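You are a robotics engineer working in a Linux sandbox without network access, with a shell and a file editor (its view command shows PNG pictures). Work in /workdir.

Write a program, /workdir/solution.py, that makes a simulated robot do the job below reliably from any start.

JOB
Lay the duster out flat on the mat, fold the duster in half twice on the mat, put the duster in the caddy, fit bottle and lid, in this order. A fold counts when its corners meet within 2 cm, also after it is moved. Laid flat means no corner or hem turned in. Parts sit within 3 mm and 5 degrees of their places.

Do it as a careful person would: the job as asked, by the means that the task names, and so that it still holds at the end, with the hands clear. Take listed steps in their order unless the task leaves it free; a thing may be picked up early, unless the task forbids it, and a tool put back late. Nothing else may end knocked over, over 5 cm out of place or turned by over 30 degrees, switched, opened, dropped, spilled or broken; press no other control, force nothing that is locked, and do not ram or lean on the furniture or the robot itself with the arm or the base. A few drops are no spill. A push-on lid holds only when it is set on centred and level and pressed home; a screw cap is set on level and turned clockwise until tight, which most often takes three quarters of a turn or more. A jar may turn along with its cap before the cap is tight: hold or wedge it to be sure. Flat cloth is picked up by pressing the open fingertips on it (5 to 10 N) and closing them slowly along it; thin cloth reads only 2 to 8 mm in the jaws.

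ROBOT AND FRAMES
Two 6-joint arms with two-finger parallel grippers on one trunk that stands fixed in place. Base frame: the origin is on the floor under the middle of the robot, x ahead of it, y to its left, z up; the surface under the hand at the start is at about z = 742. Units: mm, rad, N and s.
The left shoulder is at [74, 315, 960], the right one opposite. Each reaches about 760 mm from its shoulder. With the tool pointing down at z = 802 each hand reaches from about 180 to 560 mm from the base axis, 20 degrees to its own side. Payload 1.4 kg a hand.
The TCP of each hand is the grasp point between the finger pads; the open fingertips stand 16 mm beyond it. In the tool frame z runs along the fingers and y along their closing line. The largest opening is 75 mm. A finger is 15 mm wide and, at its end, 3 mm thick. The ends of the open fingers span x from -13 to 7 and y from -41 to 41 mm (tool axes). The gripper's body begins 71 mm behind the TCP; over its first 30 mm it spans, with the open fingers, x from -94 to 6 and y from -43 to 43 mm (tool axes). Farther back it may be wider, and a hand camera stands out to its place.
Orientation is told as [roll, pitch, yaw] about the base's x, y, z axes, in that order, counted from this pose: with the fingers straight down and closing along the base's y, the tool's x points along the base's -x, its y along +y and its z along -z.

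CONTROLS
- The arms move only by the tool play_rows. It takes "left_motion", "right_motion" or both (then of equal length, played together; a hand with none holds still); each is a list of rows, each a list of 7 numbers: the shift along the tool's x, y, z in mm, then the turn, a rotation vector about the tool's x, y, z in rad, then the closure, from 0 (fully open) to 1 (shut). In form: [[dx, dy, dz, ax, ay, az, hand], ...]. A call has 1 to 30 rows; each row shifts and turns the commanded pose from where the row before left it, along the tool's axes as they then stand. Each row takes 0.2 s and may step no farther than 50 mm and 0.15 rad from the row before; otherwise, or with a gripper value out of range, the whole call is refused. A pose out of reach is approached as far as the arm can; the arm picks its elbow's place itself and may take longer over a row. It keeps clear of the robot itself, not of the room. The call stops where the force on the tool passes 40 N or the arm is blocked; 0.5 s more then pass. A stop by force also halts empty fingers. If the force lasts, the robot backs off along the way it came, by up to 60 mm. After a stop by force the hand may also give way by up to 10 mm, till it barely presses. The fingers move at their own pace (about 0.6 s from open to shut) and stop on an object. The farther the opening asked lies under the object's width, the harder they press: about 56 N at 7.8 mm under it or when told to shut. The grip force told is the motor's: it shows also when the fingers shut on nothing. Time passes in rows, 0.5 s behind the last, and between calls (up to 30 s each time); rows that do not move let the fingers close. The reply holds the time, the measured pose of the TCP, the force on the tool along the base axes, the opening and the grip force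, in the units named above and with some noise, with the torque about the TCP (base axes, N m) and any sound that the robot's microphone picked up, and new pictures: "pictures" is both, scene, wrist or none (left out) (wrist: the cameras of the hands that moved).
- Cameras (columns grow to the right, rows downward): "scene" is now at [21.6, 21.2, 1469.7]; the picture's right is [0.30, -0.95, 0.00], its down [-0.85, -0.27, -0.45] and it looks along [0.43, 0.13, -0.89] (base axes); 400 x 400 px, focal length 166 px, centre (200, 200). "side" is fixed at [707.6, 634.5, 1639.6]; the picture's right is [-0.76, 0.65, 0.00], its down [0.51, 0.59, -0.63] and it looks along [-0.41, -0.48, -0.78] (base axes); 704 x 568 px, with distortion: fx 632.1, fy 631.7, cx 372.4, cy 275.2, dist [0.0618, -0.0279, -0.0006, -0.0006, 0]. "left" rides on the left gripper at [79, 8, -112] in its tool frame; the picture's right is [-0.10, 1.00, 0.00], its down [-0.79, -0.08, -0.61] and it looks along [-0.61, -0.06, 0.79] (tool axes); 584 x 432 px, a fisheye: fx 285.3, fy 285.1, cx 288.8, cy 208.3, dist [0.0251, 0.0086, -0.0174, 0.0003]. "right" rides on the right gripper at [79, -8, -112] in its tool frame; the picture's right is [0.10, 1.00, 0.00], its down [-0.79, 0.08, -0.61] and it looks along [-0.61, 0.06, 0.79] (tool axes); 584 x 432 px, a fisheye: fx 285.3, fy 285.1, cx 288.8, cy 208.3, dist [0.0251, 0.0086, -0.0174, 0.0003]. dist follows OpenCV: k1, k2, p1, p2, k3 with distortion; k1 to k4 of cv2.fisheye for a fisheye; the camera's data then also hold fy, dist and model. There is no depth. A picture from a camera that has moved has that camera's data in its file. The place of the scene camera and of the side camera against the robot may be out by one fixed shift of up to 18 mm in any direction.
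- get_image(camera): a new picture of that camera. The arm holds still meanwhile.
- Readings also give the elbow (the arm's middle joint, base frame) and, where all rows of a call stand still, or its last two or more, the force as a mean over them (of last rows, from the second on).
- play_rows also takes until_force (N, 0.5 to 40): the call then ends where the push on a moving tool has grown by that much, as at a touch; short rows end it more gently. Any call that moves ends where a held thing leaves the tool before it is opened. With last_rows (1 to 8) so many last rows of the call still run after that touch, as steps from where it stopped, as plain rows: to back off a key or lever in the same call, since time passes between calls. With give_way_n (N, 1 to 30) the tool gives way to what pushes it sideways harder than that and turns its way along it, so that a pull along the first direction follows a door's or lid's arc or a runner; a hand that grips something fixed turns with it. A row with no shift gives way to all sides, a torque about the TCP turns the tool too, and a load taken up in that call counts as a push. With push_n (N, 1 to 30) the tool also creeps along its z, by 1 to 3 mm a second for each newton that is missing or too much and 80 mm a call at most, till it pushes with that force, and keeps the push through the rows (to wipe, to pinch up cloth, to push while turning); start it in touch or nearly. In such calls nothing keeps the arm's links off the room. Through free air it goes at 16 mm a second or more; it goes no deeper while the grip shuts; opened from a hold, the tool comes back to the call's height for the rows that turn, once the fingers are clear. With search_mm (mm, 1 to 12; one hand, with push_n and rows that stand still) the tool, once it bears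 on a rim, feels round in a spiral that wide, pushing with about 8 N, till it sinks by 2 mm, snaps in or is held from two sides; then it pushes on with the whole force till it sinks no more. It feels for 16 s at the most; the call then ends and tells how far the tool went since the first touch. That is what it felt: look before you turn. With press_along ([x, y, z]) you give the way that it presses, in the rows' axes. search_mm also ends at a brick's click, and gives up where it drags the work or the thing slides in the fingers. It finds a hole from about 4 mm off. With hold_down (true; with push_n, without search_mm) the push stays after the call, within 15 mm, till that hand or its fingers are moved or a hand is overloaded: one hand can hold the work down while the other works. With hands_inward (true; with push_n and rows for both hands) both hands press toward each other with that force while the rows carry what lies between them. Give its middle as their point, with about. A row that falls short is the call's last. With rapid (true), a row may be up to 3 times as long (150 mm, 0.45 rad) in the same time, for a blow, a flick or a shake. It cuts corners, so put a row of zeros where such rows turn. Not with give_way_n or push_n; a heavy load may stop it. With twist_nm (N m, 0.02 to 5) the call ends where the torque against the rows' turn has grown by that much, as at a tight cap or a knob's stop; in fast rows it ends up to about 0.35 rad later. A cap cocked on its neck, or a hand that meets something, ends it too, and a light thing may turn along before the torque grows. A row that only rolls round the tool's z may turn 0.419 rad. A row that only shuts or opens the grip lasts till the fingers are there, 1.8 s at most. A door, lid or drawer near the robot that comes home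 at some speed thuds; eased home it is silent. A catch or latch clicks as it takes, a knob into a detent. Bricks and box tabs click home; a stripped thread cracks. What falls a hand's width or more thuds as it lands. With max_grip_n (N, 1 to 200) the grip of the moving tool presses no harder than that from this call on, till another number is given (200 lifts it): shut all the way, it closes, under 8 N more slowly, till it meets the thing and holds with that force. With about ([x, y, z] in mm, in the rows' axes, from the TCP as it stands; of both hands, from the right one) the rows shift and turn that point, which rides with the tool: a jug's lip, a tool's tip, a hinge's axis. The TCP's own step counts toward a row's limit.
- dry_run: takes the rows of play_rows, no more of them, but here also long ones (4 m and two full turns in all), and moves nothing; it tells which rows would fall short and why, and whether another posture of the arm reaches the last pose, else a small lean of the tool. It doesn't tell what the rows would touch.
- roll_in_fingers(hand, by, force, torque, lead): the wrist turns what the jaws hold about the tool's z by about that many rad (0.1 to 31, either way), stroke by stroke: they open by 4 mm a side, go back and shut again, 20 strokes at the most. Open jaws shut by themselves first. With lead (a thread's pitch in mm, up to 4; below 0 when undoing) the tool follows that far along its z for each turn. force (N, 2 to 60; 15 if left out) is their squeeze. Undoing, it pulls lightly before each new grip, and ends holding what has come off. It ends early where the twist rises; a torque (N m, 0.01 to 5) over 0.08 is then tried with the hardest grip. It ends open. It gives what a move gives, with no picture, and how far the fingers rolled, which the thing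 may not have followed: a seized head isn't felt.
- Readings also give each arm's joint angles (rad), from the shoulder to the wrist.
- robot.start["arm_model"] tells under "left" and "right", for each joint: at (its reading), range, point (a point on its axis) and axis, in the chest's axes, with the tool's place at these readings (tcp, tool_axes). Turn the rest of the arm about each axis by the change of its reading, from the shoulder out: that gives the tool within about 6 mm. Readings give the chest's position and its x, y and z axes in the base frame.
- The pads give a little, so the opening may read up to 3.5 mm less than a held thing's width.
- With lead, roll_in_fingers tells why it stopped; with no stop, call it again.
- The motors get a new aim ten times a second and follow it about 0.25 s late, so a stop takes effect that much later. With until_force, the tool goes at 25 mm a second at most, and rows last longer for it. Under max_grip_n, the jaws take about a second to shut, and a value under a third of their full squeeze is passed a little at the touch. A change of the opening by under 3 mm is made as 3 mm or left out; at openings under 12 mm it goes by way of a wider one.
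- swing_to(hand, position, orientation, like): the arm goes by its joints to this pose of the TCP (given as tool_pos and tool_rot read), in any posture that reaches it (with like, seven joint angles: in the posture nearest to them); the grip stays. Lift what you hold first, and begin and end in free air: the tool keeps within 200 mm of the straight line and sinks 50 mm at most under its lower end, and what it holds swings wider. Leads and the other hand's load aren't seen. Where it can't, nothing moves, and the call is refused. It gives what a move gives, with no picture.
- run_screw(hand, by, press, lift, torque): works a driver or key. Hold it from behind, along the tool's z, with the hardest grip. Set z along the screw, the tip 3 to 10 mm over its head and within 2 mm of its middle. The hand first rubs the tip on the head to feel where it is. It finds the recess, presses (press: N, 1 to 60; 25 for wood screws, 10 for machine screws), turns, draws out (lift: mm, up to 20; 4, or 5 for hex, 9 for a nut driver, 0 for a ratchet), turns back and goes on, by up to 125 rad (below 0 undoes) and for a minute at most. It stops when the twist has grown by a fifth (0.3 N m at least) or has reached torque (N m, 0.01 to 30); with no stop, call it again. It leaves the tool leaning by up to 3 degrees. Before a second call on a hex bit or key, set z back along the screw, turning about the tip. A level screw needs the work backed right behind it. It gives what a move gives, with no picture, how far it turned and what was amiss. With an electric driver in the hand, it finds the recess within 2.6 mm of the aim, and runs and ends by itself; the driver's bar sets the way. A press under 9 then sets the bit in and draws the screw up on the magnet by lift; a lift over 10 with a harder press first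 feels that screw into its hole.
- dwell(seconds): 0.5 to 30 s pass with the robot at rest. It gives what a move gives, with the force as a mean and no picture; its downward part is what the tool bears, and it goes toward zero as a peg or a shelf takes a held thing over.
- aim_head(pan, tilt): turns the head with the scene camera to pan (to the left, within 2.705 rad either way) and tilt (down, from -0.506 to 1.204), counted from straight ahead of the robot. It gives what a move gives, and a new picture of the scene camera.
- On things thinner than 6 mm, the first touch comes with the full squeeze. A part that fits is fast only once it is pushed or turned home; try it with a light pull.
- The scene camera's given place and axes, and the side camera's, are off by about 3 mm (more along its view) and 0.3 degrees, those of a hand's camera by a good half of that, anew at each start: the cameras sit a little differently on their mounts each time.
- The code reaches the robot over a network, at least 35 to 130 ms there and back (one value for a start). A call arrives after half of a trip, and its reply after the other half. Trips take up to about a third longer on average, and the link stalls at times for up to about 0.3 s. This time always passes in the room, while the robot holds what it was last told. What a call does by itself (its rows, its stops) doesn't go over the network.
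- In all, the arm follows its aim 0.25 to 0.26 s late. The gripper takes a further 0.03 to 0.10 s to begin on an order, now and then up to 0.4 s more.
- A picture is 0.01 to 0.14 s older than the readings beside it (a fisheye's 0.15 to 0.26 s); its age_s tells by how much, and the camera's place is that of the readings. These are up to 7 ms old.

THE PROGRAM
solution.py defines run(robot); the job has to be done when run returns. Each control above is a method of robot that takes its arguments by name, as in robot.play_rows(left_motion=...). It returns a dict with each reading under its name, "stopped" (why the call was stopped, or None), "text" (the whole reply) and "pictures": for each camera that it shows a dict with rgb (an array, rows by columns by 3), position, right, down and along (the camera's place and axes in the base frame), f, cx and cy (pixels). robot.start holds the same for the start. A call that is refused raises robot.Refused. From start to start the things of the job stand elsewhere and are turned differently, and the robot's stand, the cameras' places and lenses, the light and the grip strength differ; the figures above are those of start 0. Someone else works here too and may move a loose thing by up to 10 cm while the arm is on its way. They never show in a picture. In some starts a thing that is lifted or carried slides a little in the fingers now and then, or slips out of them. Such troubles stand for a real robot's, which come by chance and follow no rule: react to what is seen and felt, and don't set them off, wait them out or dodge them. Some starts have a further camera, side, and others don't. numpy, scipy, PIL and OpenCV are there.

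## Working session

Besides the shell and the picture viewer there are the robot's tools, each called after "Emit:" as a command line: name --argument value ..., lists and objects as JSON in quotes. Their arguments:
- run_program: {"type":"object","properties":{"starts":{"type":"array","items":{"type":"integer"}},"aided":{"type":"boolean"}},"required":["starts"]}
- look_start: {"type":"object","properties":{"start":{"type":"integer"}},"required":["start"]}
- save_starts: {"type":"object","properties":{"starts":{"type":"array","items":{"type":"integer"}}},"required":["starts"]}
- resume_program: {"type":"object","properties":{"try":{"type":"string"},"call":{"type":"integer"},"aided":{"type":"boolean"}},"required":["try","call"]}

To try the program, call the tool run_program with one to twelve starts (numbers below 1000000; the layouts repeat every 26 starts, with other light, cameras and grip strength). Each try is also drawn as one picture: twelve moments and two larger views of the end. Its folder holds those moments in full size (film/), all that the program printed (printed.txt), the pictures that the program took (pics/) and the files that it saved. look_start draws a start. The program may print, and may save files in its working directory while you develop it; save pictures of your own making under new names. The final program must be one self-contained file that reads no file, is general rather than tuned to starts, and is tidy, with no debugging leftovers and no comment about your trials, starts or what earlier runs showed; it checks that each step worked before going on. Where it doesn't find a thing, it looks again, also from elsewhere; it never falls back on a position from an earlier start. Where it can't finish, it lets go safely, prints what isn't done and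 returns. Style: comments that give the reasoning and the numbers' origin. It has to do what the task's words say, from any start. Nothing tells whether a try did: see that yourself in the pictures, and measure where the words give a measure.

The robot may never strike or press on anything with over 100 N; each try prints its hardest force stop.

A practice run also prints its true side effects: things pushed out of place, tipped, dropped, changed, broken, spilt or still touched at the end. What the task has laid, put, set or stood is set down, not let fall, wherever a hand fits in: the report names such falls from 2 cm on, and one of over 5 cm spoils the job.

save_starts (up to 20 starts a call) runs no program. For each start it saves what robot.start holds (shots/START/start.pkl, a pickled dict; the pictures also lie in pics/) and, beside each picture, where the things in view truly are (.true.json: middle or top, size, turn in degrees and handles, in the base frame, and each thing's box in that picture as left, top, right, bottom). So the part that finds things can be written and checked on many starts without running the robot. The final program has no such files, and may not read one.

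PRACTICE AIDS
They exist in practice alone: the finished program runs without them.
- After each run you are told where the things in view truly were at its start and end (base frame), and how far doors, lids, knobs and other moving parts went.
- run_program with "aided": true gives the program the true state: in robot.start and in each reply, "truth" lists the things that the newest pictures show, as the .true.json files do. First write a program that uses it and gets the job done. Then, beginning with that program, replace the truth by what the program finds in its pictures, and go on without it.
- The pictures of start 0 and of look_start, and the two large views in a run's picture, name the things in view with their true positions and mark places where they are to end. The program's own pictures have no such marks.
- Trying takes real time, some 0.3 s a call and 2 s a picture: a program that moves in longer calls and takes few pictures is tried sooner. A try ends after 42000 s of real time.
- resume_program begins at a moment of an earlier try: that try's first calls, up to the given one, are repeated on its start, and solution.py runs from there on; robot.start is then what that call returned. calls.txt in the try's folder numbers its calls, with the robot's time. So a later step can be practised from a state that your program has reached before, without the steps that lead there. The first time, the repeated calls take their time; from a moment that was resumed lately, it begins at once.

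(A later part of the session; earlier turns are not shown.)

```bash
cd /workdir; cat src/p09_folding.py
```

```text
# ----------------------------------------------------------------------------
# Folding the duster and putting it away
#
# The first fold is draped: the duster is pinched on its middle line and lifted,
# so that its halves hang against each other, and is then laid down trailing.
# The strip that this gives would hang in flutes, so its end is laid over instead.
# ----------------------------------------------------------------------------

FOLD_BITE = 44.0
HANG = DUSTER / 2 - FOLD_BITE / 2       # what hangs below the jaws


class Drape(TwoHands):
    """The way in which both hands lift the duster by a fold and lay it down around `centre`.

    It is drawn toward the heading `slant` if `side` is 1, and the other way if it is -1."""

    def __init__(self, rig, stances, centre, slant, side):
        super().__init__(stances)
        self.rig, self.centre, self.slant, self.side = rig, centre, slant, side
        self.twist, self.way, across = wrap(slant + np.pi / 2 - self.line), side * along(slant), along(slant + np.pi / 2)
        self.end = centre + (HANG - DUSTER / 4) * self.way
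        self.strip = Square(centre, heading(self.way), (DUSTER / 4 - 2, DUSTER / 2))
        # The run is as long as the room allows; what it has beyond HANG drags the hems straight.
        for self.run in range(240, 150, -10):
            self.start = self.end - self.run * self.way
            hems = self.start + np.outer((1, -1), across) * (self.width / 2 + 20)
            if rig.floor.outside(hems).max() < 20 and hems[:, 0].min() > 235:
                break

    def held(self, middle, height, share=1.0, swing=0.0):
        return {hand: Stance(s.tips, s.yaw, self.stances[hand].pitch, self.stances[hand].roll).swung(-swing * self.way).eased(hand)
                for hand, s in self.over(middle, height, share * self.twist, self.width + 2).items()}

    def lifting(self):
        return [(self.held(self.middle, height, 0), 16) for height in (90, HANG + 40)]

    def laying(self):
        return [(self.held(self.middle + share * (self.start - self.middle), HANG + 30, share), 24) for share in (0.33, 0.67, 1)] + \
            [(self.held(self.start + 70 * self.way, HANG - 20), 20), (self.held(self.end - 35 * self.way, 26, 1, 0.3), 20),
             (self.held(self.end, 13, 1, 0.3), 12)]

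    def cost(self):
        """Of turning the hands against the cloth, leaning them, coming near things, and a short run."""
        cost = (240 - self.run) / 100
        for stances in (self.held(self.start, HANG + 30), self.held(self.end + 30 * self.way, 13)):
            leans = [stance.lean(hand) for hand, stance in stances.items()]
            if None in leans or min(body_gap(hand, inverse(hand, *s.leant(hand, lean))[0])
                                    for (hand, s), lean in zip(stances.items(), leans)) < 0:
                return np.inf
            cost += sum(leans) + max(-self.rig.stance_gap(stances), 0) / 10
            cost += sum(abs(wrap(s.yaw - self.stances[hand].yaw - self.twist)) for hand, s in stances.items())
        return cost

    def perform(self):
        rig = self.rig
        say('drape', self.centre, 'twist', self.twist, 'way', self.way * 100, 'run', self.run, 'width', self.width, 'cost', float(self.cost())) #DEV
        rig.line(*self.lifting(), still=2)
        dev_look(rig, [], 'draped') #DEV
        if len(holding(rig)) < 2:
            raise Failed("the duster slipped out of the jaws")
        rig.line(*self.laying(), still=1)
        rig.settle(SIDE, tries=1)
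        dev_look(rig, SIDE, 'laid') #DEV
        # The ridge that was in the jaws still stands; the rear finger tips it over forward.
        rig.grip(dict.fromkeys(SIDE, 26), still=1)
        rig.line((rig.shifted(SIDE, at(42 * self.way, 0)), 10), (rig.shifted(SIDE, at(46 * self.way, 90)), 30))
        for arm in rig.arms.values():
            arm.grip = None


def folded(duster, way, folds):
    """The rectangle of a duster with so many neat folds, its first axis toward the last one; else None.

    The layers can't be told apart from above, but where two corners miss each other, the outline
    is longer by half as much, or no rectangle."""
    box = duster.rectangle(way)
    stray = box.outside(duster.border)
    excess = 2 * box.half - ((143, 293), (143, 143))[folds - 1]
    dev_fold(DEV['rig'], duster, box, stray) #DEV
    if not duster.unseen and excess.min() > -12 and excess.max() < DEV['excess'] and np.abs(stray).max() < DEV['stray']:
        return box
    return None


def strain(rig, stances):
    """How awkward {hand: stance} is: leans and turned-back yaws in rad, and more where room is short."""
    cost, angles = 0.0, {}
    for hand, stance in stances.items():
        eased = stance.eased(hand)
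        lean = eased.lean(hand)
        if lean is None:
            return np.inf
        angles[hand] = inverse(hand, *eased.leant(hand, lean))[0]
        room = rig.room_gap(hand, angles[hand])
        cost += lean + abs(eased.yaw - stance.yaw) + max(14 - room, 0) / 25 + max(-room, 0) / 3
    return cost + max(-rig.arms_gap(angles), 0) / 4


def easiest(rig, options):
    """Of options (cost, {hand: stance}), the one of least cost and strain, as (both together, its index)."""
    best = np.inf, 0
    for index in np.argsort([cost for cost, _ in options]):
        cost, stances = options[index]
        if cost >= best[0]:
            break
        best = min(best, (cost + strain(rig, stances), index))
    return best


def standing_corner(views, guess, edges):
    """Where two pictures show a corner of the duster that stands off the mat near this guess; None if they don't.

    Its two edges run about these ways from it."""
    points = []
    for view in views:
        uv = view.project(np.vstack([guess, guess + 10 * np.array(edges)]))
        out, radius = -unit(unit(uv[1] - uv[0]) + unit(uv[2] - uv[0])), view.focal[0] * 42 / norm(guess - view.p)
        pixels = np.vstack([np.argwhere(part)[:, ::-1] for part in blobs(view.yellow(), 300)] + [uv[:1] - radius * out])
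        pixels = pixels[np.linalg.norm(pixels - uv[0], axis=1) < radius + 1]
        tip = pixels[np.argmax(pixels @ out)] + out
        if norm(tip - uv[0]) > radius - 3:
            return None
        points.append(view.p + view.rays(tip)[0])
    corner, miss = meeting([view.p for view in views], points)
    say('standing', corner - guess, 'miss', miss) #DEV
    return corner if miss < 9 and norm(corner - guess) < 36 else None


class Doubling:
    """The way in which the strip's far end is laid over onto its near end.

    A pinch takes only the top layer, except at the closed edge. So the `first` hand pinches the
    closed corner and lifts it over the diagonal, which stands both hems on edge. The `second`
    takes them by their faces beside the open corner, and so gathers neither against the other."""

    BITE, ASTRIDE = 40.0, 56.0      # the openings of the first and the second hand
    ASIDE, DEEP = 26.0, 21.0        # the second hand's hold: from the corner, and over the hems
    ARC = [(-0.35, 0.68), (0.05, 0.85), (0.45, 0.68), (0.78, 0.36), (1, 0)]     # a little inside the taut circle

    def __init__(self, rig, strip):
        self.rig, self.first = rig, "left" if strip.axes[0][1] > 0 else "right"
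        self.second, (self.width, self.length) = OTHER[self.first], 2 * strip.half
        self.across, self.way = strip.axes[0], -np.sign(strip.axes[1][0]) * strip.axes[1]
        self.origin = strip.centre - (self.length * self.way + self.width * self.across) / 2
        self.corner, self.end, self.hold = self.place(3, -3, 27), self.place(self.length, 0, 0), (self.ASIDE, self.DEEP)
        found = stances_at(rig, self.first, self.place(16, self.width - 13, 0), [heading(-self.across)], (0.6, 0.7, 0.45, 0.3))
        self.cost = np.inf
        if found:
            spot = Spot(self.place(0, self.width - 45, 0), -self.way)
            self.grip = Grip(spot, found[0][1], self.BITE, np.zeros(2), found[0][0])
            self.lifted = Stance(self.place(76, self.width - 72, 90), heading(-self.across), 0.6)
            leans = [(first, second, swing) for first, second in product((0.15, 0.3, 0.45, 0.6, 0.75), repeat=2)
                     for swing in (0.4, 0.25, 0.1) if first + second > 0.85]
            cost, index = easiest(rig, [(norm(np.subtract(lean, (0.45, 0.45, 0.4))), self.carried(lean, 1, 0)) for lean in leans])
            self.lean = leans[index]
            self.cost = self.grip.cost + cost + self.astride(self.corner)[0]

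    def place(self, onward, across, height):
        """Counted from the far end's open corner."""
        return at(self.origin + onward * self.way + across * self.across, MAT_Z + height)

    def for_second(self, options):
        cost, index = easiest(self.rig, [(cost, {self.first: self.lifted, self.second: stance}) for cost, stance in options])
        return cost, options[index][1]

    def watching(self):
        """The second hand looks at the face of the lifted end."""
        return self.for_second([(back / 200 + height / 100 - pitch, Stance(self.place(back, -back, height), heading(self.across - self.way), pitch))
                                for back, height, pitch in product((35, 55, 75), (62, 90), (0.55, 0.4, 0.25))])[1]

    def hem_from(self, corner):
        """The ways along the standing hems, and from them down into the cloth."""
        hem = unit(self.lifted.tips + 6 * UP - corner)
        return hem, unit(hem[2] * hem - UP)

    def astride(self, corner):
        hem, down = self.hem_from(corner)
        tips, back = corner + self.ASIDE * hem + self.DEEP * down, np.sign(cross2(self.way, self.across))
        return self.for_second([(0.6 * off + 0.7 - pitch, Stance(at(tips, max(tips[2], MAT_Z + 10)), heading(hem) + back * off, pitch))
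                                for off, pitch in product((0, 0.15, 0.3, 0.45), (0.7, 0.55, 0.4))])

    def carried(self, lean, onward, up):
        """Both hands at a point of the arc, which is told in radii from the new fold.

        The cloth takes 6 mm to bend from the jaws down to the strip."""
        stances = {}
        for hand, (across, held), facing_way, pitch in zip(
                (self.first, self.second), ((self.width - 15, self.BITE - 2), self.hold), (-self.across, self.across), lean):
            radius = self.length / 2 - held - 6
            tips = self.end[:2] + (onward * radius - self.length / 2) * self.way + across * self.across
            stances[hand] = Stance(at(tips, MAT_Z + 18 + up * (radius - 12)), heading(facing_way), pitch).swung(-lean[2] * max(onward, 0) * self.way)
        return stances

    def take_hems(self):
        """The second hand finds the standing corner, and shuts on the hems beside it."""
        rig, arm = self.rig, self.rig.arms[self.second]
        rig.line(({self.second: self.watching()}, 25), still=3)
        corner = standing_corner([rig.look(hand) for hand in SIDE], self.corner, self.hem_from(self.corner))
        dev_at(self, 'lifted', [], corner) #DEV
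        if corner is None:
            return False
        (hem, down), (cost, stance) = self.hem_from(corner), self.astride(corner)
        if cost > 3:
            return False
        arm.grip, above = Grip(None, stance, self.ASTRIDE, np.zeros(2), cost), {self.second: stance.moved(-50 * down)}
        rig.line((above, 22), ({self.second: stance.moved(-24 * down)}, 14), ({self.second: stance}, 10), still=1)
        rig.settle([self.second], tries=2)
        self.hold = (arm.tips() - corner) @ hem, (arm.tips() - corner) @ down
        dev_at(self, 'astride', [self.second], np.array(self.hold)) #DEV
        rig.rub({self.second: np.zeros(3)}, {self.second: 0.0}, 0, 5, still=2)
        if arm.width > 1.8:     # two hems read 2.5 mm
            return True
        rig.grip({self.second: self.ASTRIDE})
        rig.line((above, 14))
        arm.grip = None
        return False

    def perform(self):
        rig = self.rig
        say('doubling', self.first, 'cost', float(self.cost), 'lean', self.lean, 'pitch', self.grip.stance.pitch, 'origin', self.origin, 'way', self.way * 100) #DEV
        if self.cost > 6:
            raise Failed("the folded duster is out of reach")
        rig.arms[self.second].closure = 1 - self.ASTRIDE / OPENING
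        rig.swing({self.first: self.grip.approach(), self.second: self.watching()})
        dev_at(self, 'before', []) #DEV
        if not pinch(rig, {self.first: self.grip}, lift=12):
            raise Failed("the hand got no hold on the folded duster")
        low = rig.arms[self.first].stance
        half_way = {self.first: Stance(self.place(48, self.width - 45, 60), low.yaw, low.pitch)}
        rig.line((half_way, 14), ({self.first: self.lifted}, 14))
        if not any(self.first in holding(rig) and self.take_hems() for _ in range(2)):
            rig.line(({self.second: self.watching()}, 25))
            rig.line((half_way, 14), ({self.first: low.moved(-8 * UP)}, 12))
            let_go(rig, [self.first], 10)
            raise Failed("the hand got no hold on both hems")
        legs = [(self.carried(self.lean, *point), 15) for point in self.ARC]
        rig.line(*legs[:2], still=3)
        if len(holding(rig)) < 2:
            raise Failed("the duster slipped out of the jaws")
        # The pinch has shifted the strip a little, so its near corner is looked for anew.
        corners = [c.tip for c in Sighting(rig.look(self.second), self.end, 80).corners
                   if c.out @ unit(self.way - self.across) > 0.75 and norm(c.tip - self.end) < 45]
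        self.end = min(corners, key=lambda tip: norm(tip - self.end), default=self.end)
        dev_at(self, 'top', [], len(corners), self.end) #DEV
        rig.line(*[(self.carried(self.lean, *point), step) for point, step in zip(self.ARC[2:], (15, 12, 8))], still=1)
        rig.settle(SIDE, tries=2)
        dev_at(self, 'laid', [self.second]) #DEV
        # What stood in the jaws springs forward and flat as they make way.
        rig.grip(dict.fromkeys(SIDE, 26), still=1)
        rig.line((rig.shifted(SIDE, at(DEV['rake'][0] * self.way, DEV['rake'][1])), 8), (rig.shifted(SIDE, at(24 * self.way, 90)), 25))
        for arm in rig.arms.values():
            arm.grip = None


def plan_first_fold(rig, box):
    """Grips on the middles of the side hems, and the drape from there.

    The strip is laid down pointing away from the robot: only so can both hands get at its far end."""
    choices, plans, best = [], [], (np.inf, None, None)
    for hand, side in SIDE.items():
        spot = Spot(box.place((0, side * box.half[1])), side * box.axes[1])
        grips = grips_at(rig, hand, spot, -15 * spot.out, box.axes[0], FOLD_BITE)
        choices.append({grip.stance.yaw > 0: grip for grip in grips[::-1]}.values())   # the best that faces each way
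    for slant in rig.floor.yaw + np.array([-1.27, -1.12, -0.97, 0.97, 1.12, 1.27]):
        extent = DUSTER / 2 * np.abs(left_of(along(slant))) + DUSTER / 4 * np.abs(along(slant))
        for centre in {tuple(rig.floor.nearest(wish, extent + 10).round()) for wish in product((425, 455), (-50, 0, 50, 110))}:
            for left, right, side in product(*choices, (1, -1)):
                drape = Drape(rig, {"left": left.stance, "right": right.stance}, np.array(centre), slant, side)
                plans.append((left.cost + right.cost + drape.cost(), {"left": left, "right": right}, drape))
    for cost, grips, drape in sorted(plans, key=lambda plan: plan[0]):
        if cost + 1.2 < best[0]:    # no second fold comes cheaper than that
            best = min(best, (cost + 1.3 * Doubling(rig, drape.strip).cost, grips, drape), key=lambda b: b[0])
    if best[1] is None:
        raise Failed("the duster's hems are out of reach")
    say('plan', float(best[0]), [(h, g.stance.tips, round(g.stance.yaw, 2), round(g.stance.pitch, 1)) for h, g in best[1].items()]) #DEV
    return best[1:]


def fold_once(rig, duster):
    """Both hands fold the flat duster; gives the strip as it should now lie."""
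    grips, plan = plan_first_fold(rig, duster.rectangle(rig.floor.axes[0]))
    if len(pinch(rig, grips)) < 2:
        raise Failed("the hands got no hold on the duster's hems")
    Drape(rig, {hand: arm.stance for hand, arm in rig.arms.items()}, plan.centre, plan.slant, plan.side).perform()
    return plan.strip


def fold_again(rig, strip):
    """Both hands fold the strip; gives the packet as it should now lie."""
    plan = Doubling(rig, strip)
    plan.perform()
    return Square(plan.place(0.75 * plan.length, plan.width / 2, 0), heading(-plan.way), (DUSTER / 4, DUSTER / 4))


def put_away(rig, packet):
    """Takes the folded duster by the roll of its last fold, and trails it round and over the caddy's rim.

    Hanging free it would droop and lose its shape, so its tail stays down all the way."""
    park(rig, ["left"])
    locate_caddy(rig)
    hand, caddy, out = "right", rig.caddy, packet.axes[0]
    way = min([*caddy.axes, *-caddy.axes], key=lambda axis: axis[1])
    twist = wrap(heading(way) - heading(out))
    V = DEV['lip']
    spot = Spot(packet.place((packet.half[0], 0)), out, raised=True)
    grips = grips_at(rig, hand, spot, (V['bite'] / 2 - V['inner']) * out, -out, V['bite'], drawn=V['drawn'], layers=V['layers'])
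    grip = min(grips, key=lambda g: g.cost + 2 * max(abs(wrap(g.stance.yaw + twist)) - 1.6, 0), default=None)
    if grip: grip.stance = grip.stance.moved(V['hover'] * UP); grip.step *= V['keep'] #DEV
    if grip is None or not pinch(rig, {hand: grip}, V['force'], lift=16):
        raise Failed("the hand got no hold on the folded duster")
    dev_packet(rig, packet, 'held', [hand]) #DEV
    # Pulled sideways by its edge, a square turns about a point 120 mm behind that.
    stance = rig.arms[hand].stance
    pivot = stance.tips[:2] - 120 * out
    ahead = np.clip(cross2(caddy.centre - pivot, way) / cross2(out, way), 0, 140) if abs(twist) > 0.3 else 0
    path = [(pivot + min(1.5 * share, 1) * ahead * out + 120 * along(heading(out) + share**1.5 * twist), share**1.5 * twist)
            for share in np.linspace(0.1, 1, 10)]
    turned = (path[-1][0] - caddy.centre) @ way + RIM_HALF
    aside = path[-1][0] - caddy.centre - (turned - RIM_HALF) * way
    path += [(caddy.centre + (past - RIM_HALF) * way + aside * ramp(past, 40, min(turned, 0)), twist)
             for past in np.linspace(turned, 164, 14)[1:]]
    legs = []
    for place, turn_so_far in path:
        past = (place - caddy.centre) @ way + RIM_HALF
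        foremost = past + DUSTER / 4 * abs(np.sin(twist - turn_so_far))
        z = min(np.interp(foremost, (-130, -40), (772, DEV['high'])), np.interp(past, (45, 100, 130, 164), (DEV['high'], 782, 764, 758)))
        legs.append(({hand: Stance(at(place, z), wrist_yaw(hand, place, stance.yaw + turn_so_far))}, 14))
    for part, label in ((legs[:10], 'turned'), (legs[10:15], 'carried'), (legs[15:19], 'carried'), (legs[19:], 'inside')): #DEV
        rig.line(*part, still=1); dev_packet(rig, packet, label, [hand] * (label == 'inside')) #DEV
    if hand not in holding(rig):
        raise Failed("the duster slipped out of the jaws")
    rig.rub({hand: at(-10 * way, 3)}, {hand: 26}, 0, 3)
    rise(rig, [hand])
    return way


def lies_in_caddy(rig, way):
    """Still folded, and wholly below and within the rim, so that the lid will fit."""
    view = look_at(rig, ["right"], spread_over(rig.caddy, 770), 330)[0]
    duster = Duster([view], rig.caddy.centre, 200)
    at_rim = view.on_plane(view.project(np.c_[duster.border, np.full(len(duster.border), CLOTH_Z)]), RIM_Z)
    say('in caddy', float(rig.caddy.outside(at_rim).max())) #DEV
    return folded(duster, way, 2) is not None and rig.caddy.outside(at_rim).max() < 2


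def stow_duster(rig):
    """Opens, folds and stows the duster. Each step starts from a new look, and a fold that is not neat is undone."""
    opener, work = Opener(rig), work_square(rig)
    expected, folds, strayed = None, 0, False
    for _ in range(70):
        try:
            square = Square(expected.centre, expected.yaw, expected.half + 25) if folds else Square(work.centre, work.yaw, work.half + 30)
            duster = None if strayed else survey(rig, SIDE, square, 360 if folds else 420)
            if duster is None or rig.mat.outside(duster.centre) > 0:
                folds, strayed = 0, False
                fetch(rig)
                continue
            box = folds and folded(duster, expected.axes[0], folds)
            if not folds: dev_round(rig, duster) #DEV
            if not box:
                folds = 0
            if folds or opener.is_done(duster): save_state(rig, '%d_%d' % (folds, DEV['calls'])) #DEV
            if folds == 2:
                way = put_away(rig, box)
                if lies_in_caddy(rig, way):
                    return
                strayed = True
            elif folds == 1 or opener.is_done(duster):
                expected = fold_again(rig, box) if folds else fold_once(rig, duster)
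                folds, opener = folds + 1, Opener(rig)
                opener.pinched = [arm.tips() for arm in rig.arms.values()]
            else:
                opener.step(duster)
        except Failed as failure:
            print("while handling the duster:", failure)
            say('FAILED', failure) #DEV
            retreat(rig)
    raise Failed("the duster is not folded and in the caddy")
```

```bash
cd /workdir; cat src/p03_arm.py
```

```text
# ----------------------------------------------------------------------------
# The arms: self-calibration on the mat, and moves that allow for friction
# ----------------------------------------------------------------------------

class Calibration:
    """Kalman filter for how an arm truly stands, given its readings.

    The readings are off by up to 6 degrees. Every hand picture that shows the
    mat's edges tells the camera's true pose, and so trains this model. All
    places in the program are thereby counted from the mat.

    Unknowns, as (mean, spread), from fits of this model to the arms:"""

    PRIOR = np.array(
        [(0, .015), (0, .02), (0, .02), (0, .05), (0, .05), (0, .06)]              # joint offsets, rad
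        + [(.42, .15), (.08, .05), (.05, .05), (.07, .1), (.15, .1), (.12, .1)]    # twist per rad of lag
        + [(0, 1e-6), (.0008, .0005), (0, .0015), (.007, .004), (.008, .01), (.004, .01)]  # sag per N m
        + [(0, 1.5), (0, 1.5), (0, 4), (0, .003), (0, .003), (0, .003)]            # tool shift and turn
        + [(6, 14), (0, 14), (0, 5), (0, .008), (-.015, .008)])                    # base shift and lean
    UNMODELLED = np.diag(np.square([0.8, 0.8, 0.6, 0.002, 0.002, 0.002]))          # what such fits leave

    def __init__(self, hand):
        self.hand = hand
        self.mean = self.PRIOR[:, 0].copy()
        self.cov = np.diag(self.PRIOR[:, 1] ** 2)

    def pose(self, q, lag):
        """The true TCP and tool axes, and how they change with the unknowns."""
        p, rot, points, axes = forward(self.hand, q)
        # Rough masses (kg) of the links and the hand; only the trend with posture matters.
        masses = [(1, points[1:3].mean(0), 1.2), (2, points[2:4].mean(0), 1.0),
                  (4, points[4], 0.85), (5, p - rot @ (30, 0, 95), 0.8)]
        load = 9.81e-3 * sum(m * (np.arange(6) <= link) * cross2(c - points, axes) for link, c, m in masses)
        m = self.mean
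        p, rot, points, axes = forward(self.hand, q + m[:6] + m[6:12] * lag + m[12:18] * load)
        joints = np.vstack([np.cross(axes, p - points).T, axes.T])
        arm, lean = p + rot @ m[18:21] - points[0], turn([m[27], m[28], 0])
        base = np.vstack([np.c_[np.eye(3), np.cross(np.eye(3)[:2], arm).T], np.c_[np.zeros((3, 3)), np.eye(3)[:, :2]]])
        slope = np.hstack([joints, joints * lag, joints * load, np.kron(np.eye(2), rot), base])
        return points[0] + m[24:27] + lean @ arm, lean @ rot @ turn(m[21:24]), slope

    def joints_for(self, p, rot):
        """The readings at which the tool truly has this pose."""
        aim_p, aim_rot = p, rot
        for _ in range(3):
            q = np.clip(inverse(self.hand, aim_p, aim_rot)[0], JOINT_MIN, JOINT_MAX)
            true_p, true_rot, _ = self.pose(q, np.zeros(6))
            read_p, read_rot = forward(self.hand, q)[:2]
            aim_p, aim_rot = p + read_p - true_p, rot @ true_rot.T @ read_rot
        return np.clip(inverse(self.hand, aim_p, aim_rot)[0], JOINT_MIN, JOINT_MAX)

    def correct(self, view, read, q, lag, mat):
        """Gives the view its true place, and the tool's as view.tool; learns from the mat's edges, if given."""
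        p, rot, slope = self.pose(q, lag)
        offset, mount = read[1].T @ (view.p - read[0]), read[1].T @ view.rot
        rays = []
        if mat is not None:
            rays = view.rays(mat_border(view))
            rays = rays[np.abs(mat.outside(border_misfit(mat, MAT_Z, rays, p + rot @ offset, rot @ mount)[1])) < 90]
        spread = slope @ self.cov @ slope.T + self.UNMODELLED
        whiten = np.linalg.cholesky(np.linalg.inv(spread)).T
        x, view.support = np.zeros(6), 0

        def misfit(x):
            tool = turn(x[3:]) @ rot
            return view.focal[0] * border_misfit(mat, MAT_Z, rays, p + x[:3] + tool @ offset, tool @ mount)[0]

        def slope_at(x):
            steps = np.diag([0.1] * 3 + [0.0003] * 3)
            return np.array([(misfit(x + s) - misfit(x - s)) / (2 * s.sum()) for s in steps]).T

        if len(rays) >= 30:
            # Neighbouring border points err together, so each counts as if good to 1 px only.
            first = np.clip(view.focal[0] * np.sqrt(np.trace(spread[3:, 3:])) + 2, 3, 25)
            for width in np.repeat(np.geomspace(first, 0.7, 5), 3):
                r, grad = misfit(x), slope_at(x)
                # What hides the mat gives false edges inside it, never outside.
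                weight = 1 / (1 + (r / width / np.where(r > 0, 1 + width / 8, 1)) ** 2) ** 2 / max(width / 2, 1) ** 2
                info = grad.T @ (weight[:, None] * grad)
                pull = grad.T @ (weight * (grad @ x - r))
                x = np.linalg.solve(info + whiten.T @ whiten, pull)
            r = misfit(x)
            support = int(np.sum(np.abs(r) < 0.8))
            if support >= max(25, 0.4 * len(r)) and np.mean(r > 2.5) < 0.08 and norm(whiten @ x) < 7:
                view.support = support
                gain = self.cov @ slope.T @ whiten.T @ whiten
                self.mean += gain @ x
                self.cov -= gain @ (spread - np.linalg.inv(info + whiten.T @ whiten)) @ gain.T
            else:
                x = np.zeros(6)
        view.tool = p + x[:3], turn(x[3:]) @ rot
        view.p, view.rot = view.tool[0] + view.tool[1] @ offset, view.tool[1] @ mount
        view.surprise = x


class Arm:
    # Friction leaves each joint about this far short of its command (readings against commands).
    FRICTION = np.array([0.005, 0.018, 0.016, 0.011, 0.010, 0.009])
    STIFFNESS = np.array([80.0, 80.0, 80.0, 10.0, 10.0, 10.0])   # N m / rad; agrees with the force readings

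    def __init__(self, hand, reply):
        self.hand = hand
        self.calibration = Calibration(hand)
        self.closure = 0.0
        self.grip = None    # how it pinches the duster, while it does
        self.in_step = True     # whether the commanded pose is known exactly
        self.take(reply)
        self.anchor()

    def take(self, reply):
        rot = Rotation.from_euler("xyz", reply[self.hand + "_tool_rot"]).as_matrix() @ FINGERS_DOWN
        self.read = np.array(reply[self.hand + "_tool_pos"], float), rot
        self.q = inverse(self.hand, *self.read)[0]
        self.width, self.joints = reply[self.hand + "_width"], list(reply[self.hand + "_joint angles"])
        self.squeeze = reply[self.hand + "_finger_force"]
        self.force = np.array(reply.get(self.hand + "_mean force", reply[self.hand + "_force"]), float)

    def anchor(self):
        """Takes the present readings for the commanded pose."""
        self.sent, self.aim, self.lead = self.read, self.q.copy(), np.zeros(6)
        self.goal = self.pose()
        self.stance = stance_of(*self.goal)

    def lag(self):
        return np.clip(self.q - inverse(self.hand, *self.sent)[0], -0.04, 0.04)

    def pose(self):
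        return self.calibration.pose(self.q, self.lag())[:2]

    def tips(self):
        p, rot = self.pose()
        return p + rot @ (-3, 0, TIP)

    def command(self, q):
        """Joint command that brings the arm to q: it leads by the friction, the way each joint goes."""
        step = q - self.aim
        moving = np.abs(step) > 0.0015
        self.lead = np.where(moving, np.sign(step) * self.FRICTION, self.lead)
        self.aim = np.where(moving, q, self.aim)
        return np.clip(q + self.lead, JOINT_MIN - 0.03, JOINT_MAX + 0.03)

    def pushing(self, pose, force, point=(-3, 0, TIP)):
        """Joint command for a pose in which a point of the tool bears on something: it bends the soft joints just so far."""
        self.goal, q = pose, self.calibration.joints_for(*pose)
        p, rot, points, axes = forward(self.hand, q)
        return self.command(q + np.cross(axes, p + rot @ point - points) @ force / 1000 / self.STIFFNESS)

    def row_to(self, q, closure):
        p, rot = forward(self.hand, q)[:2]
        row = [*(self.sent[1].T @ (p - self.sent[0])), *turn_vector(self.sent[1].T @ rot), closure]
        self.sent = p, rot
        return [float(v) for v in row]


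def rest_stance(hand):
    """Up and out to the side, out of the other hand's way and of the head's view."""
    return Stance((280, 400 * SIDE[hand], 965), 0, 0.15)


def raised(hand, p, rot):
    """This pose moved up over everything on the table, and inward where the reach asks for it."""
    inward = -at(along(bearing(hand, p)), 0)
    for back in range(0, 120, 15):
        higher = at(p, max(p[2], 915)) + back * inward
        if reaches(hand, higher, rot, spare=5, margin=0):
            return higher, rot
    return p, rot


def rows_needed(hand, q0, q1):
    """A row may go 50 mm and 0.15 rad at most; the fastest eighth of the move sets the pace.

    Shoulder and elbow lift the arm's weight, and fall behind if asked for more than 0.1 rad a row."""
    poses = [forward(hand, q)[:2] for q in np.linspace(q0, q1, 9)]
    pace = max(max(norm(p1 - p0) / 46, norm(turn_vector(rot0.T @ rot1)) / 0.138)
               for (p0, rot0), (p1, rot1) in zip(poses, poses[1:]))
    return max(1, int(np.ceil(8 * pace)), int(np.ceil((np.abs(q1 - q0) / (.14, .1, .1, .16, .16, .16)).max())))


def straight(starts, legs):
    """The hands' stances at each row on straight lines; each leg is ({hand: stance}, mm to a row)."""
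    for goals, step in legs:
        # The yaw is counted from the arm's bearing, so it never passes the last joint's end stops.
        ends = {hand: [np.r_[s.tips, wrap(s.yaw - bearing(hand, s.tips)), s.pitch, s.roll] for s in (starts[hand], goal)]
                for hand, goal in goals.items()}
        count = int(np.ceil(max(max(norm((b - a)[:3]) / step, norm((b - a)[3:]) / 0.12, 1) for a, b in ends.values())))
        for share in np.arange(1, count + 1) / count:
            between = {hand: a + share * (b - a) for hand, (a, b) in ends.items()}
            yield {hand: Stance(x[:3], x[3] + bearing(hand, x), *x[4:]) for hand, x in between.items()}
        starts = goals


class Rig:
    """Both arms and the cameras. Poses given to it are true ones: (TCP, tool axes)."""

    def __init__(self, robot):
        self.robot = robot
        self.arms = {hand: Arm(hand, robot.start) for hand in SIDE}
        self.mat = self.caddy = None
        self.floor = None   # the part of the mat that is clear of other things
        self.room = {}      # boxes to keep out of, by name, as (footprint, top)

    def take(self, reply):
        for arm in self.arms.values():
            arm.take(reply)
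        return reply

    def angles(self, hand):
        return inverse(hand, *self.arms[hand].goal)[0]

    def room_gap(self, hand, q):
        """How clear one arm is of the table, the boxes and the robot's body."""
        shape = balls(hand, q)
        gaps = [body_gap(hand, q), (shape[1:, 2] - shape[1:, 3]).min() - MAT_Z]
        for square, top in self.room.values():
            gaps.append((np.hypot(square.distance(shape), np.maximum(shape[:, 2] - top, 0)) - shape[:, 3]).min())
        return min(gaps)

    def arms_gap(self, angles):
        """How clear the arms are of each other with these hands at these joint angles, and the other as it stands.

        The robot refuses a row by its own readings, so those must be clear too; 12 mm are for the commands' lead."""
        angles = {hand: angles[hand] if hand in angles else self.angles(hand) for hand in SIDE}
        least = gap(*(balls(hand, q) for hand, q in angles.items()))
        if least < 60:
            errors = {hand: arm.calibration.mean for hand, arm in self.arms.items()}
            least = min(least + 6, gap(*(balls(hand, q - errors[hand][:6]) - np.r_[errors[hand][24:27], 0]
                                         for hand, q in angles.items())))
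        return least - 12

    def clearance(self, angles):
        return min(self.arms_gap(angles), *(self.room_gap(hand, q) for hand, q in angles.items()))

    def stance_gap(self, *steps):
        """The least clearance in mm over these {hand: stance}."""
        return min(self.clearance(angles_of(poses_of(stances))) for stances in steps)

    def kept_apart(self, stances):
        """Where the arms would meet, both hands lean away from each other until they don't."""
        best = -np.inf, stances
        if len(stances) == 2:
            inward = unit(unit((stances["right"].tips - stances["left"].tips)[:2]) + (0, -1))
            for lean in np.arange(0, 0.9, 0.04):
                leant = {hand: stance.swung(SIDE[hand] * lean * inward) for hand, stance in stances.items()}
                best = max(best, (self.arms_gap(angles_of(poses_of(leant))), leant), key=lambda b: b[0])
                if best[0] >= 0:
                    break
        return best[1]

    def play(self, commands, still=0, **options):
        """Plays joint commands, given for each hand as a list of (angles, closure)."""
        steps = {hand: [] for hand in commands}
        last = {hand: inverse(hand, *self.arms[hand].sent)[0] for hand in commands}
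        for step in zip(*commands.values()):
            parts = 1 if options.get("rapid") else max(rows_needed(hand, last[hand], q) for hand, (q, _) in zip(commands, step))
            for hand, (q, closure) in zip(commands, step):
                steps[hand] += [(between, closure) for between in np.linspace(last[hand], q, parts + 1)[1:]]
                last[hand], self.arms[hand].closure = q, closure
        for hand in commands:
            steps[hand] += [(last[hand], self.arms[hand].closure)] * still
        count = max(map(len, steps.values()))
        for first in range(0, count, 30):
            rows = {hand + "_motion": [self.arms[hand].row_to(*step) for step in steps[hand][first:first + 30]]
                    for hand in commands}
            reply = self.take(self.robot.play_rows(**rows, **options))
            # A row that falls short ends the call as well, but is told under a name of its own.
            stopped = reply["stopped"] or next((name for name in reply if "out of reach" in name), None)
            if not stopped:
                continue
            say('SHORT', [reply[n] for n in reply if 'out of reach' in n], 'gap', self.arms_gap({h: a.q + a.calibration.mean[:6] for h, a in self.arms.items()}), [np.round(a.q, 3).tolist() for a in self.arms.values()]) #DEV
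            for arm in self.arms.values():     # after a stop the robot commands the pose that it measures
                arm.sent, arm.in_step = arm.read if arm.hand in commands else arm.sent, False
            if "left the tool" not in stopped or any(self.arms[hand].grip is None for hand in commands):
                for hand in commands:
                    self.arms[hand].anchor()
                raise Knocked(stopped)
            # Cloth that shifts between closing jaws stops a call too, so go on; the caller checks its grip.
            row = re.search(r"row (\d+)", stopped)
            done = min(first + (int(row.group(1)) if row else 30), count - 1)
            return self.play({hand: steps[hand][done:] for hand in commands}, **options)

    def fall_into_step(self, hand):
        """Rows only shift the commanded pose. After a call was cut short, this tells the robot the pose itself."""
        arm = self.arms[hand]
        angles = Rotation.from_matrix(arm.sent[1] @ FINGERS_DOWN).as_euler("xyz")
        try:
            before = arm.read[0] #DEV
            self.take(self.robot.swing_to(hand=hand, position=arm.sent[0].tolist(), orientation=angles.tolist(), like=arm.joints))
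            say('INSTEP', hand, arm.read[0] - before) #DEV
            arm.in_step = True
        except self.robot.Refused as refusal:
            print("swing_to:", refusal)

    def follow(self, path, still=0, **options):
        """Goes by the joints through a list of {hand: pose}, a row or more to each."""
        commands = {}
        for hand, goal in path[-1].items():
            arm = self.arms[hand]
            commands[hand] = [(arm.command(arm.calibration.joints_for(*poses[hand])), arm.closure) for poses in path]
            arm.goal = goal
        self.play(commands, still, **options)

    def parted(self, poses):
        """Poses a little way off, to which these hands get with the arms drawing apart from the start."""
        start = angles_of(poses)

        def moved(hand, outward, up):
            q = inverse(hand, poses[hand][0] + up * UP, poses[hand][1])[0]
            return q - (outward, 0, 0, 0, 0, 0)

        def merit(end):
            steps = [{hand: start[hand] + share * (q - start[hand]) for hand, q in end.items()} for share in (0.1, 0.4, 1)]
            room = min(0, *(self.room_gap(hand, q) for step in steps for hand, q in step.items()))
            return np.dot([self.arms_gap(step) for step in steps], (6, 1, 0.3)) + 8 * room

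        ways = [[moved(hand, outward, up) for outward in (0, 0.2) for up in (0, 40) if up or not outward or p[2] > 790]
                for hand, (p, _) in poses.items()]
        best = max((dict(zip(poses, ends)) for ends in product(*ways)), key=merit)
        return {hand: forward(hand, q)[:2] for hand, q in best.items()}

    def swing(self, goals, still=0):
        """By the joints to these poses or stances, round about if the straight way is not clear."""
        poses = {hand: goal.pose(hand) if isinstance(goal, Stance) else goal for hand, goal in goals.items()}
        now, first = {hand: self.arms[hand].goal for hand in goals}, []

        def aside(where):
            return {hand: stance_of(*pose).moved((0, 55 * SIDE[hand], 45)).pose(hand) for hand, pose in where.items()}

        def least_gap(route):
            stops = [np.array([*angles_of(stop).values()]) for stop in [now] + route + [poses]]
            return min(self.clearance(dict(zip(poses, q))) for a, b in zip(stops, stops[1:]) for q in np.linspace(a, b, 12))

        if self.arms_gap({}) < -5:  # from so near, the robot lets the arms only part
            now = self.parted(now)
            first = [now]
        rest = {hand: rest_stance(hand).pose(hand) for hand in goals}
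        risen, above = ({hand: raised(hand, *where[hand]) for hand in goals} for where in (now, poses))
        routes = [[], [above], [risen], [risen, above], [aside(poses)], [aside(now)], [aside(now), aside(poses)],
                  [risen, aside(above), aside(poses)], [aside(now), aside(risen), aside(above), aside(poses)]]
        routes += [[risen, {**risen, hand: above[hand]}, above] for hand in goals]
        routes += [[aside(risen), rest, {**rest, hand: aside(above)[hand]}, aside(above)] for hand in goals]
        enough = min(5, *(self.clearance(angles_of(end)) - 3 for end in (now, poses)))
        route = next((route for route in routes if least_gap(route) >= enough), None)
        if route is None:
            route = max(routes, key=least_gap)
            say('tight swing', least_gap(route), enough) #DEV
            if least_gap(route) < min(enough - 5, -18):   # more than the balls and boxes have to spare
                raise Failed("no clear way for the arm")
        for hand, goal in goals.items():
            self.arms[hand].stance = goal if isinstance(goal, Stance) else stance_of(*goal)
        self.follow(first + route + [poses], still)
        for hand in goals:
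            if not self.arms[hand].in_step:
                self.fall_into_step(hand)
                self.follow([{hand: poses[hand]}], still)

    def line(self, *legs, still=0, **options):
        """Straight from stance to stance; each leg is ({hand: stance}, mm to a row)."""
        steps = [self.kept_apart(stances) for stances in straight({hand: arm.stance for hand, arm in self.arms.items()}, legs)]
        for hand, stance in steps[-1].items():
            self.arms[hand].stance = stance
        self.follow([poses_of(stances) for stances in steps], still, **options)

    def shifted(self, hands, shift):
        return {hand: self.arms[hand].stance.moved(shift) for hand in hands}

    def press(self, hands, force, still=1):
        """Leans the fingertips on what is under them."""
        self.play({hand: [(self.arms[hand].pushing(self.arms[hand].goal, -share * force * UP), self.arms[hand].closure)
                          for share in (0.5, 1)] for hand in hands}, still)

    def rub(self, shifts, widths, force, rows, still=1):
        """Slides the hands by these shifts with a downward force, while the jaws go to these openings."""
        commands = {}
        for hand, shift in shifts.items():
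            arm = self.arms[hand]
            closures = np.linspace(arm.closure, 1 - widths[hand] / OPENING, rows + 1)[1:]
            # Small steps under 12 mm would go by way of a wider opening, so that part is one step.
            closures[:-1] = np.minimum(closures[:-1], 0.8)
            start, step, commands[hand] = arm.stance, arm.grip.step * (closures[-1] > 0.9), []
            for row, closure in enumerate(closures, 1):
                arm.stance = start.moved(shift * row / rows)
                if step:
                    arm.stance.roll = np.arcsin(step / max(OPENING * (1 - closure), 10 + 1.5 * abs(step)))
                # A row that only works the jaws may last 1.8 s; with a hair of roll it lasts 0.2 s.
                hair = (0, 0, 0, 0, 0, 0.002 * ((rows - row) % 2))
                commands[hand].append((arm.pushing(arm.stance.pose(hand), -force * UP) + hair, float(closure)))
        self.play(commands, still)

    def slide(self, legs, force):
        """Drags the fingertips over the mat with a downward force; each leg is a shift for each hand.

        The soft wrists would trail by 2 cm, so the commands also allow for friction of 0.6 times that force."""
        commands = {hand: [] for hand in legs[0]}
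        for shifts in legs:
            rows = int(np.ceil(max(map(norm, shifts.values())) / 7))
            for hand, shift in shifts.items():
                arm = self.arms[hand]
                for _ in range(rows):
                    arm.stance = arm.stance.moved(at(shift / rows, 0))
                    commands[hand].append((arm.pushing(arm.stance.pose(hand), force * at(0.6 * unit(shift), -1)), arm.closure))
        self.play(commands, still=1)

    def settle(self, hands, within=2.0, tries=3):
        """Takes out what friction has left between each hand and its goal."""
        for _ in range(tries):
            commands = {}
            for hand in hands:
                arm = self.arms[hand]
                p, rot = arm.pose()
                if norm(p - arm.goal[0]) + 100 * norm(turn_vector(rot @ arm.goal[1].T)) <= within + 0.5:
                    continue
                error = arm.calibration.joints_for(*arm.goal) - arm.calibration.joints_for(p, rot)
                lead, way = inverse(hand, *arm.sent)[0] - arm.q, np.sign(error)
                # A joint that is pushed the right way already needs the rest of the way on top;
                # one that must turn back needs its friction the other way as well.
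                moving = np.abs(error) > np.array([1, 1, 1, 2, 2, 4]) * 0.001
                arm.lead = np.where(moving, way * np.maximum(way * lead, 0.85 * Arm.FRICTION), lead)
                arm.aim = arm.q + error * moving
                commands[hand] = [(arm.aim + arm.lead, arm.closure)]
            if not commands:
                return
            self.play(commands, still=1)

    def grip(self, widths, still=0, **options):
        """Moves the jaws to these openings; the row lasts until they are there."""
        self.play({hand: [(inverse(hand, *self.arms[hand].sent)[0], 1 - width / OPENING)]
                   for hand, width in widths.items()}, still, **options)

    def look(self, hand, learn=True):
        """A picture from a hand at rest, with its true place. learn=False leaves the calibration alone."""
        arm = self.arms[hand]
        for _ in range(4):
            view = View(self.robot.get_image(camera=hand)["pictures"][hand])
            # A picture is older than its given place, so it is of use only if the arm had come to rest.
            if norm(view.p - arm.read[0] - arm.read[1] @ hand_camera(hand)[0]) < 2.5:
                break
            say('stale', norm(view.p - arm.read[0] - arm.read[1] @ hand_camera(hand)[0])) #DEV
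            self.take(self.robot.dwell(seconds=0.5))
        arm.calibration.correct(view, arm.read, arm.q, arm.lag(), self.mat if learn else None)
        rows, cols = view.rgb.shape[:2]
        covered = behind_gripper(np.stack(np.meshgrid(np.arange(cols), np.arange(rows)), -1), arm.width).astype(np.uint8)
        for *centre, radius in balls(OTHER[hand], self.angles(OTHER[hand])):
            size = view.focal[0] * (radius + 15) / max(norm(centre - view.p), 100)
            cv2.circle(covered, tuple(int(x) for x in view.project(centre)[0]), int(size), 1, -1)
        view.covered = covered > 0
        return view
```

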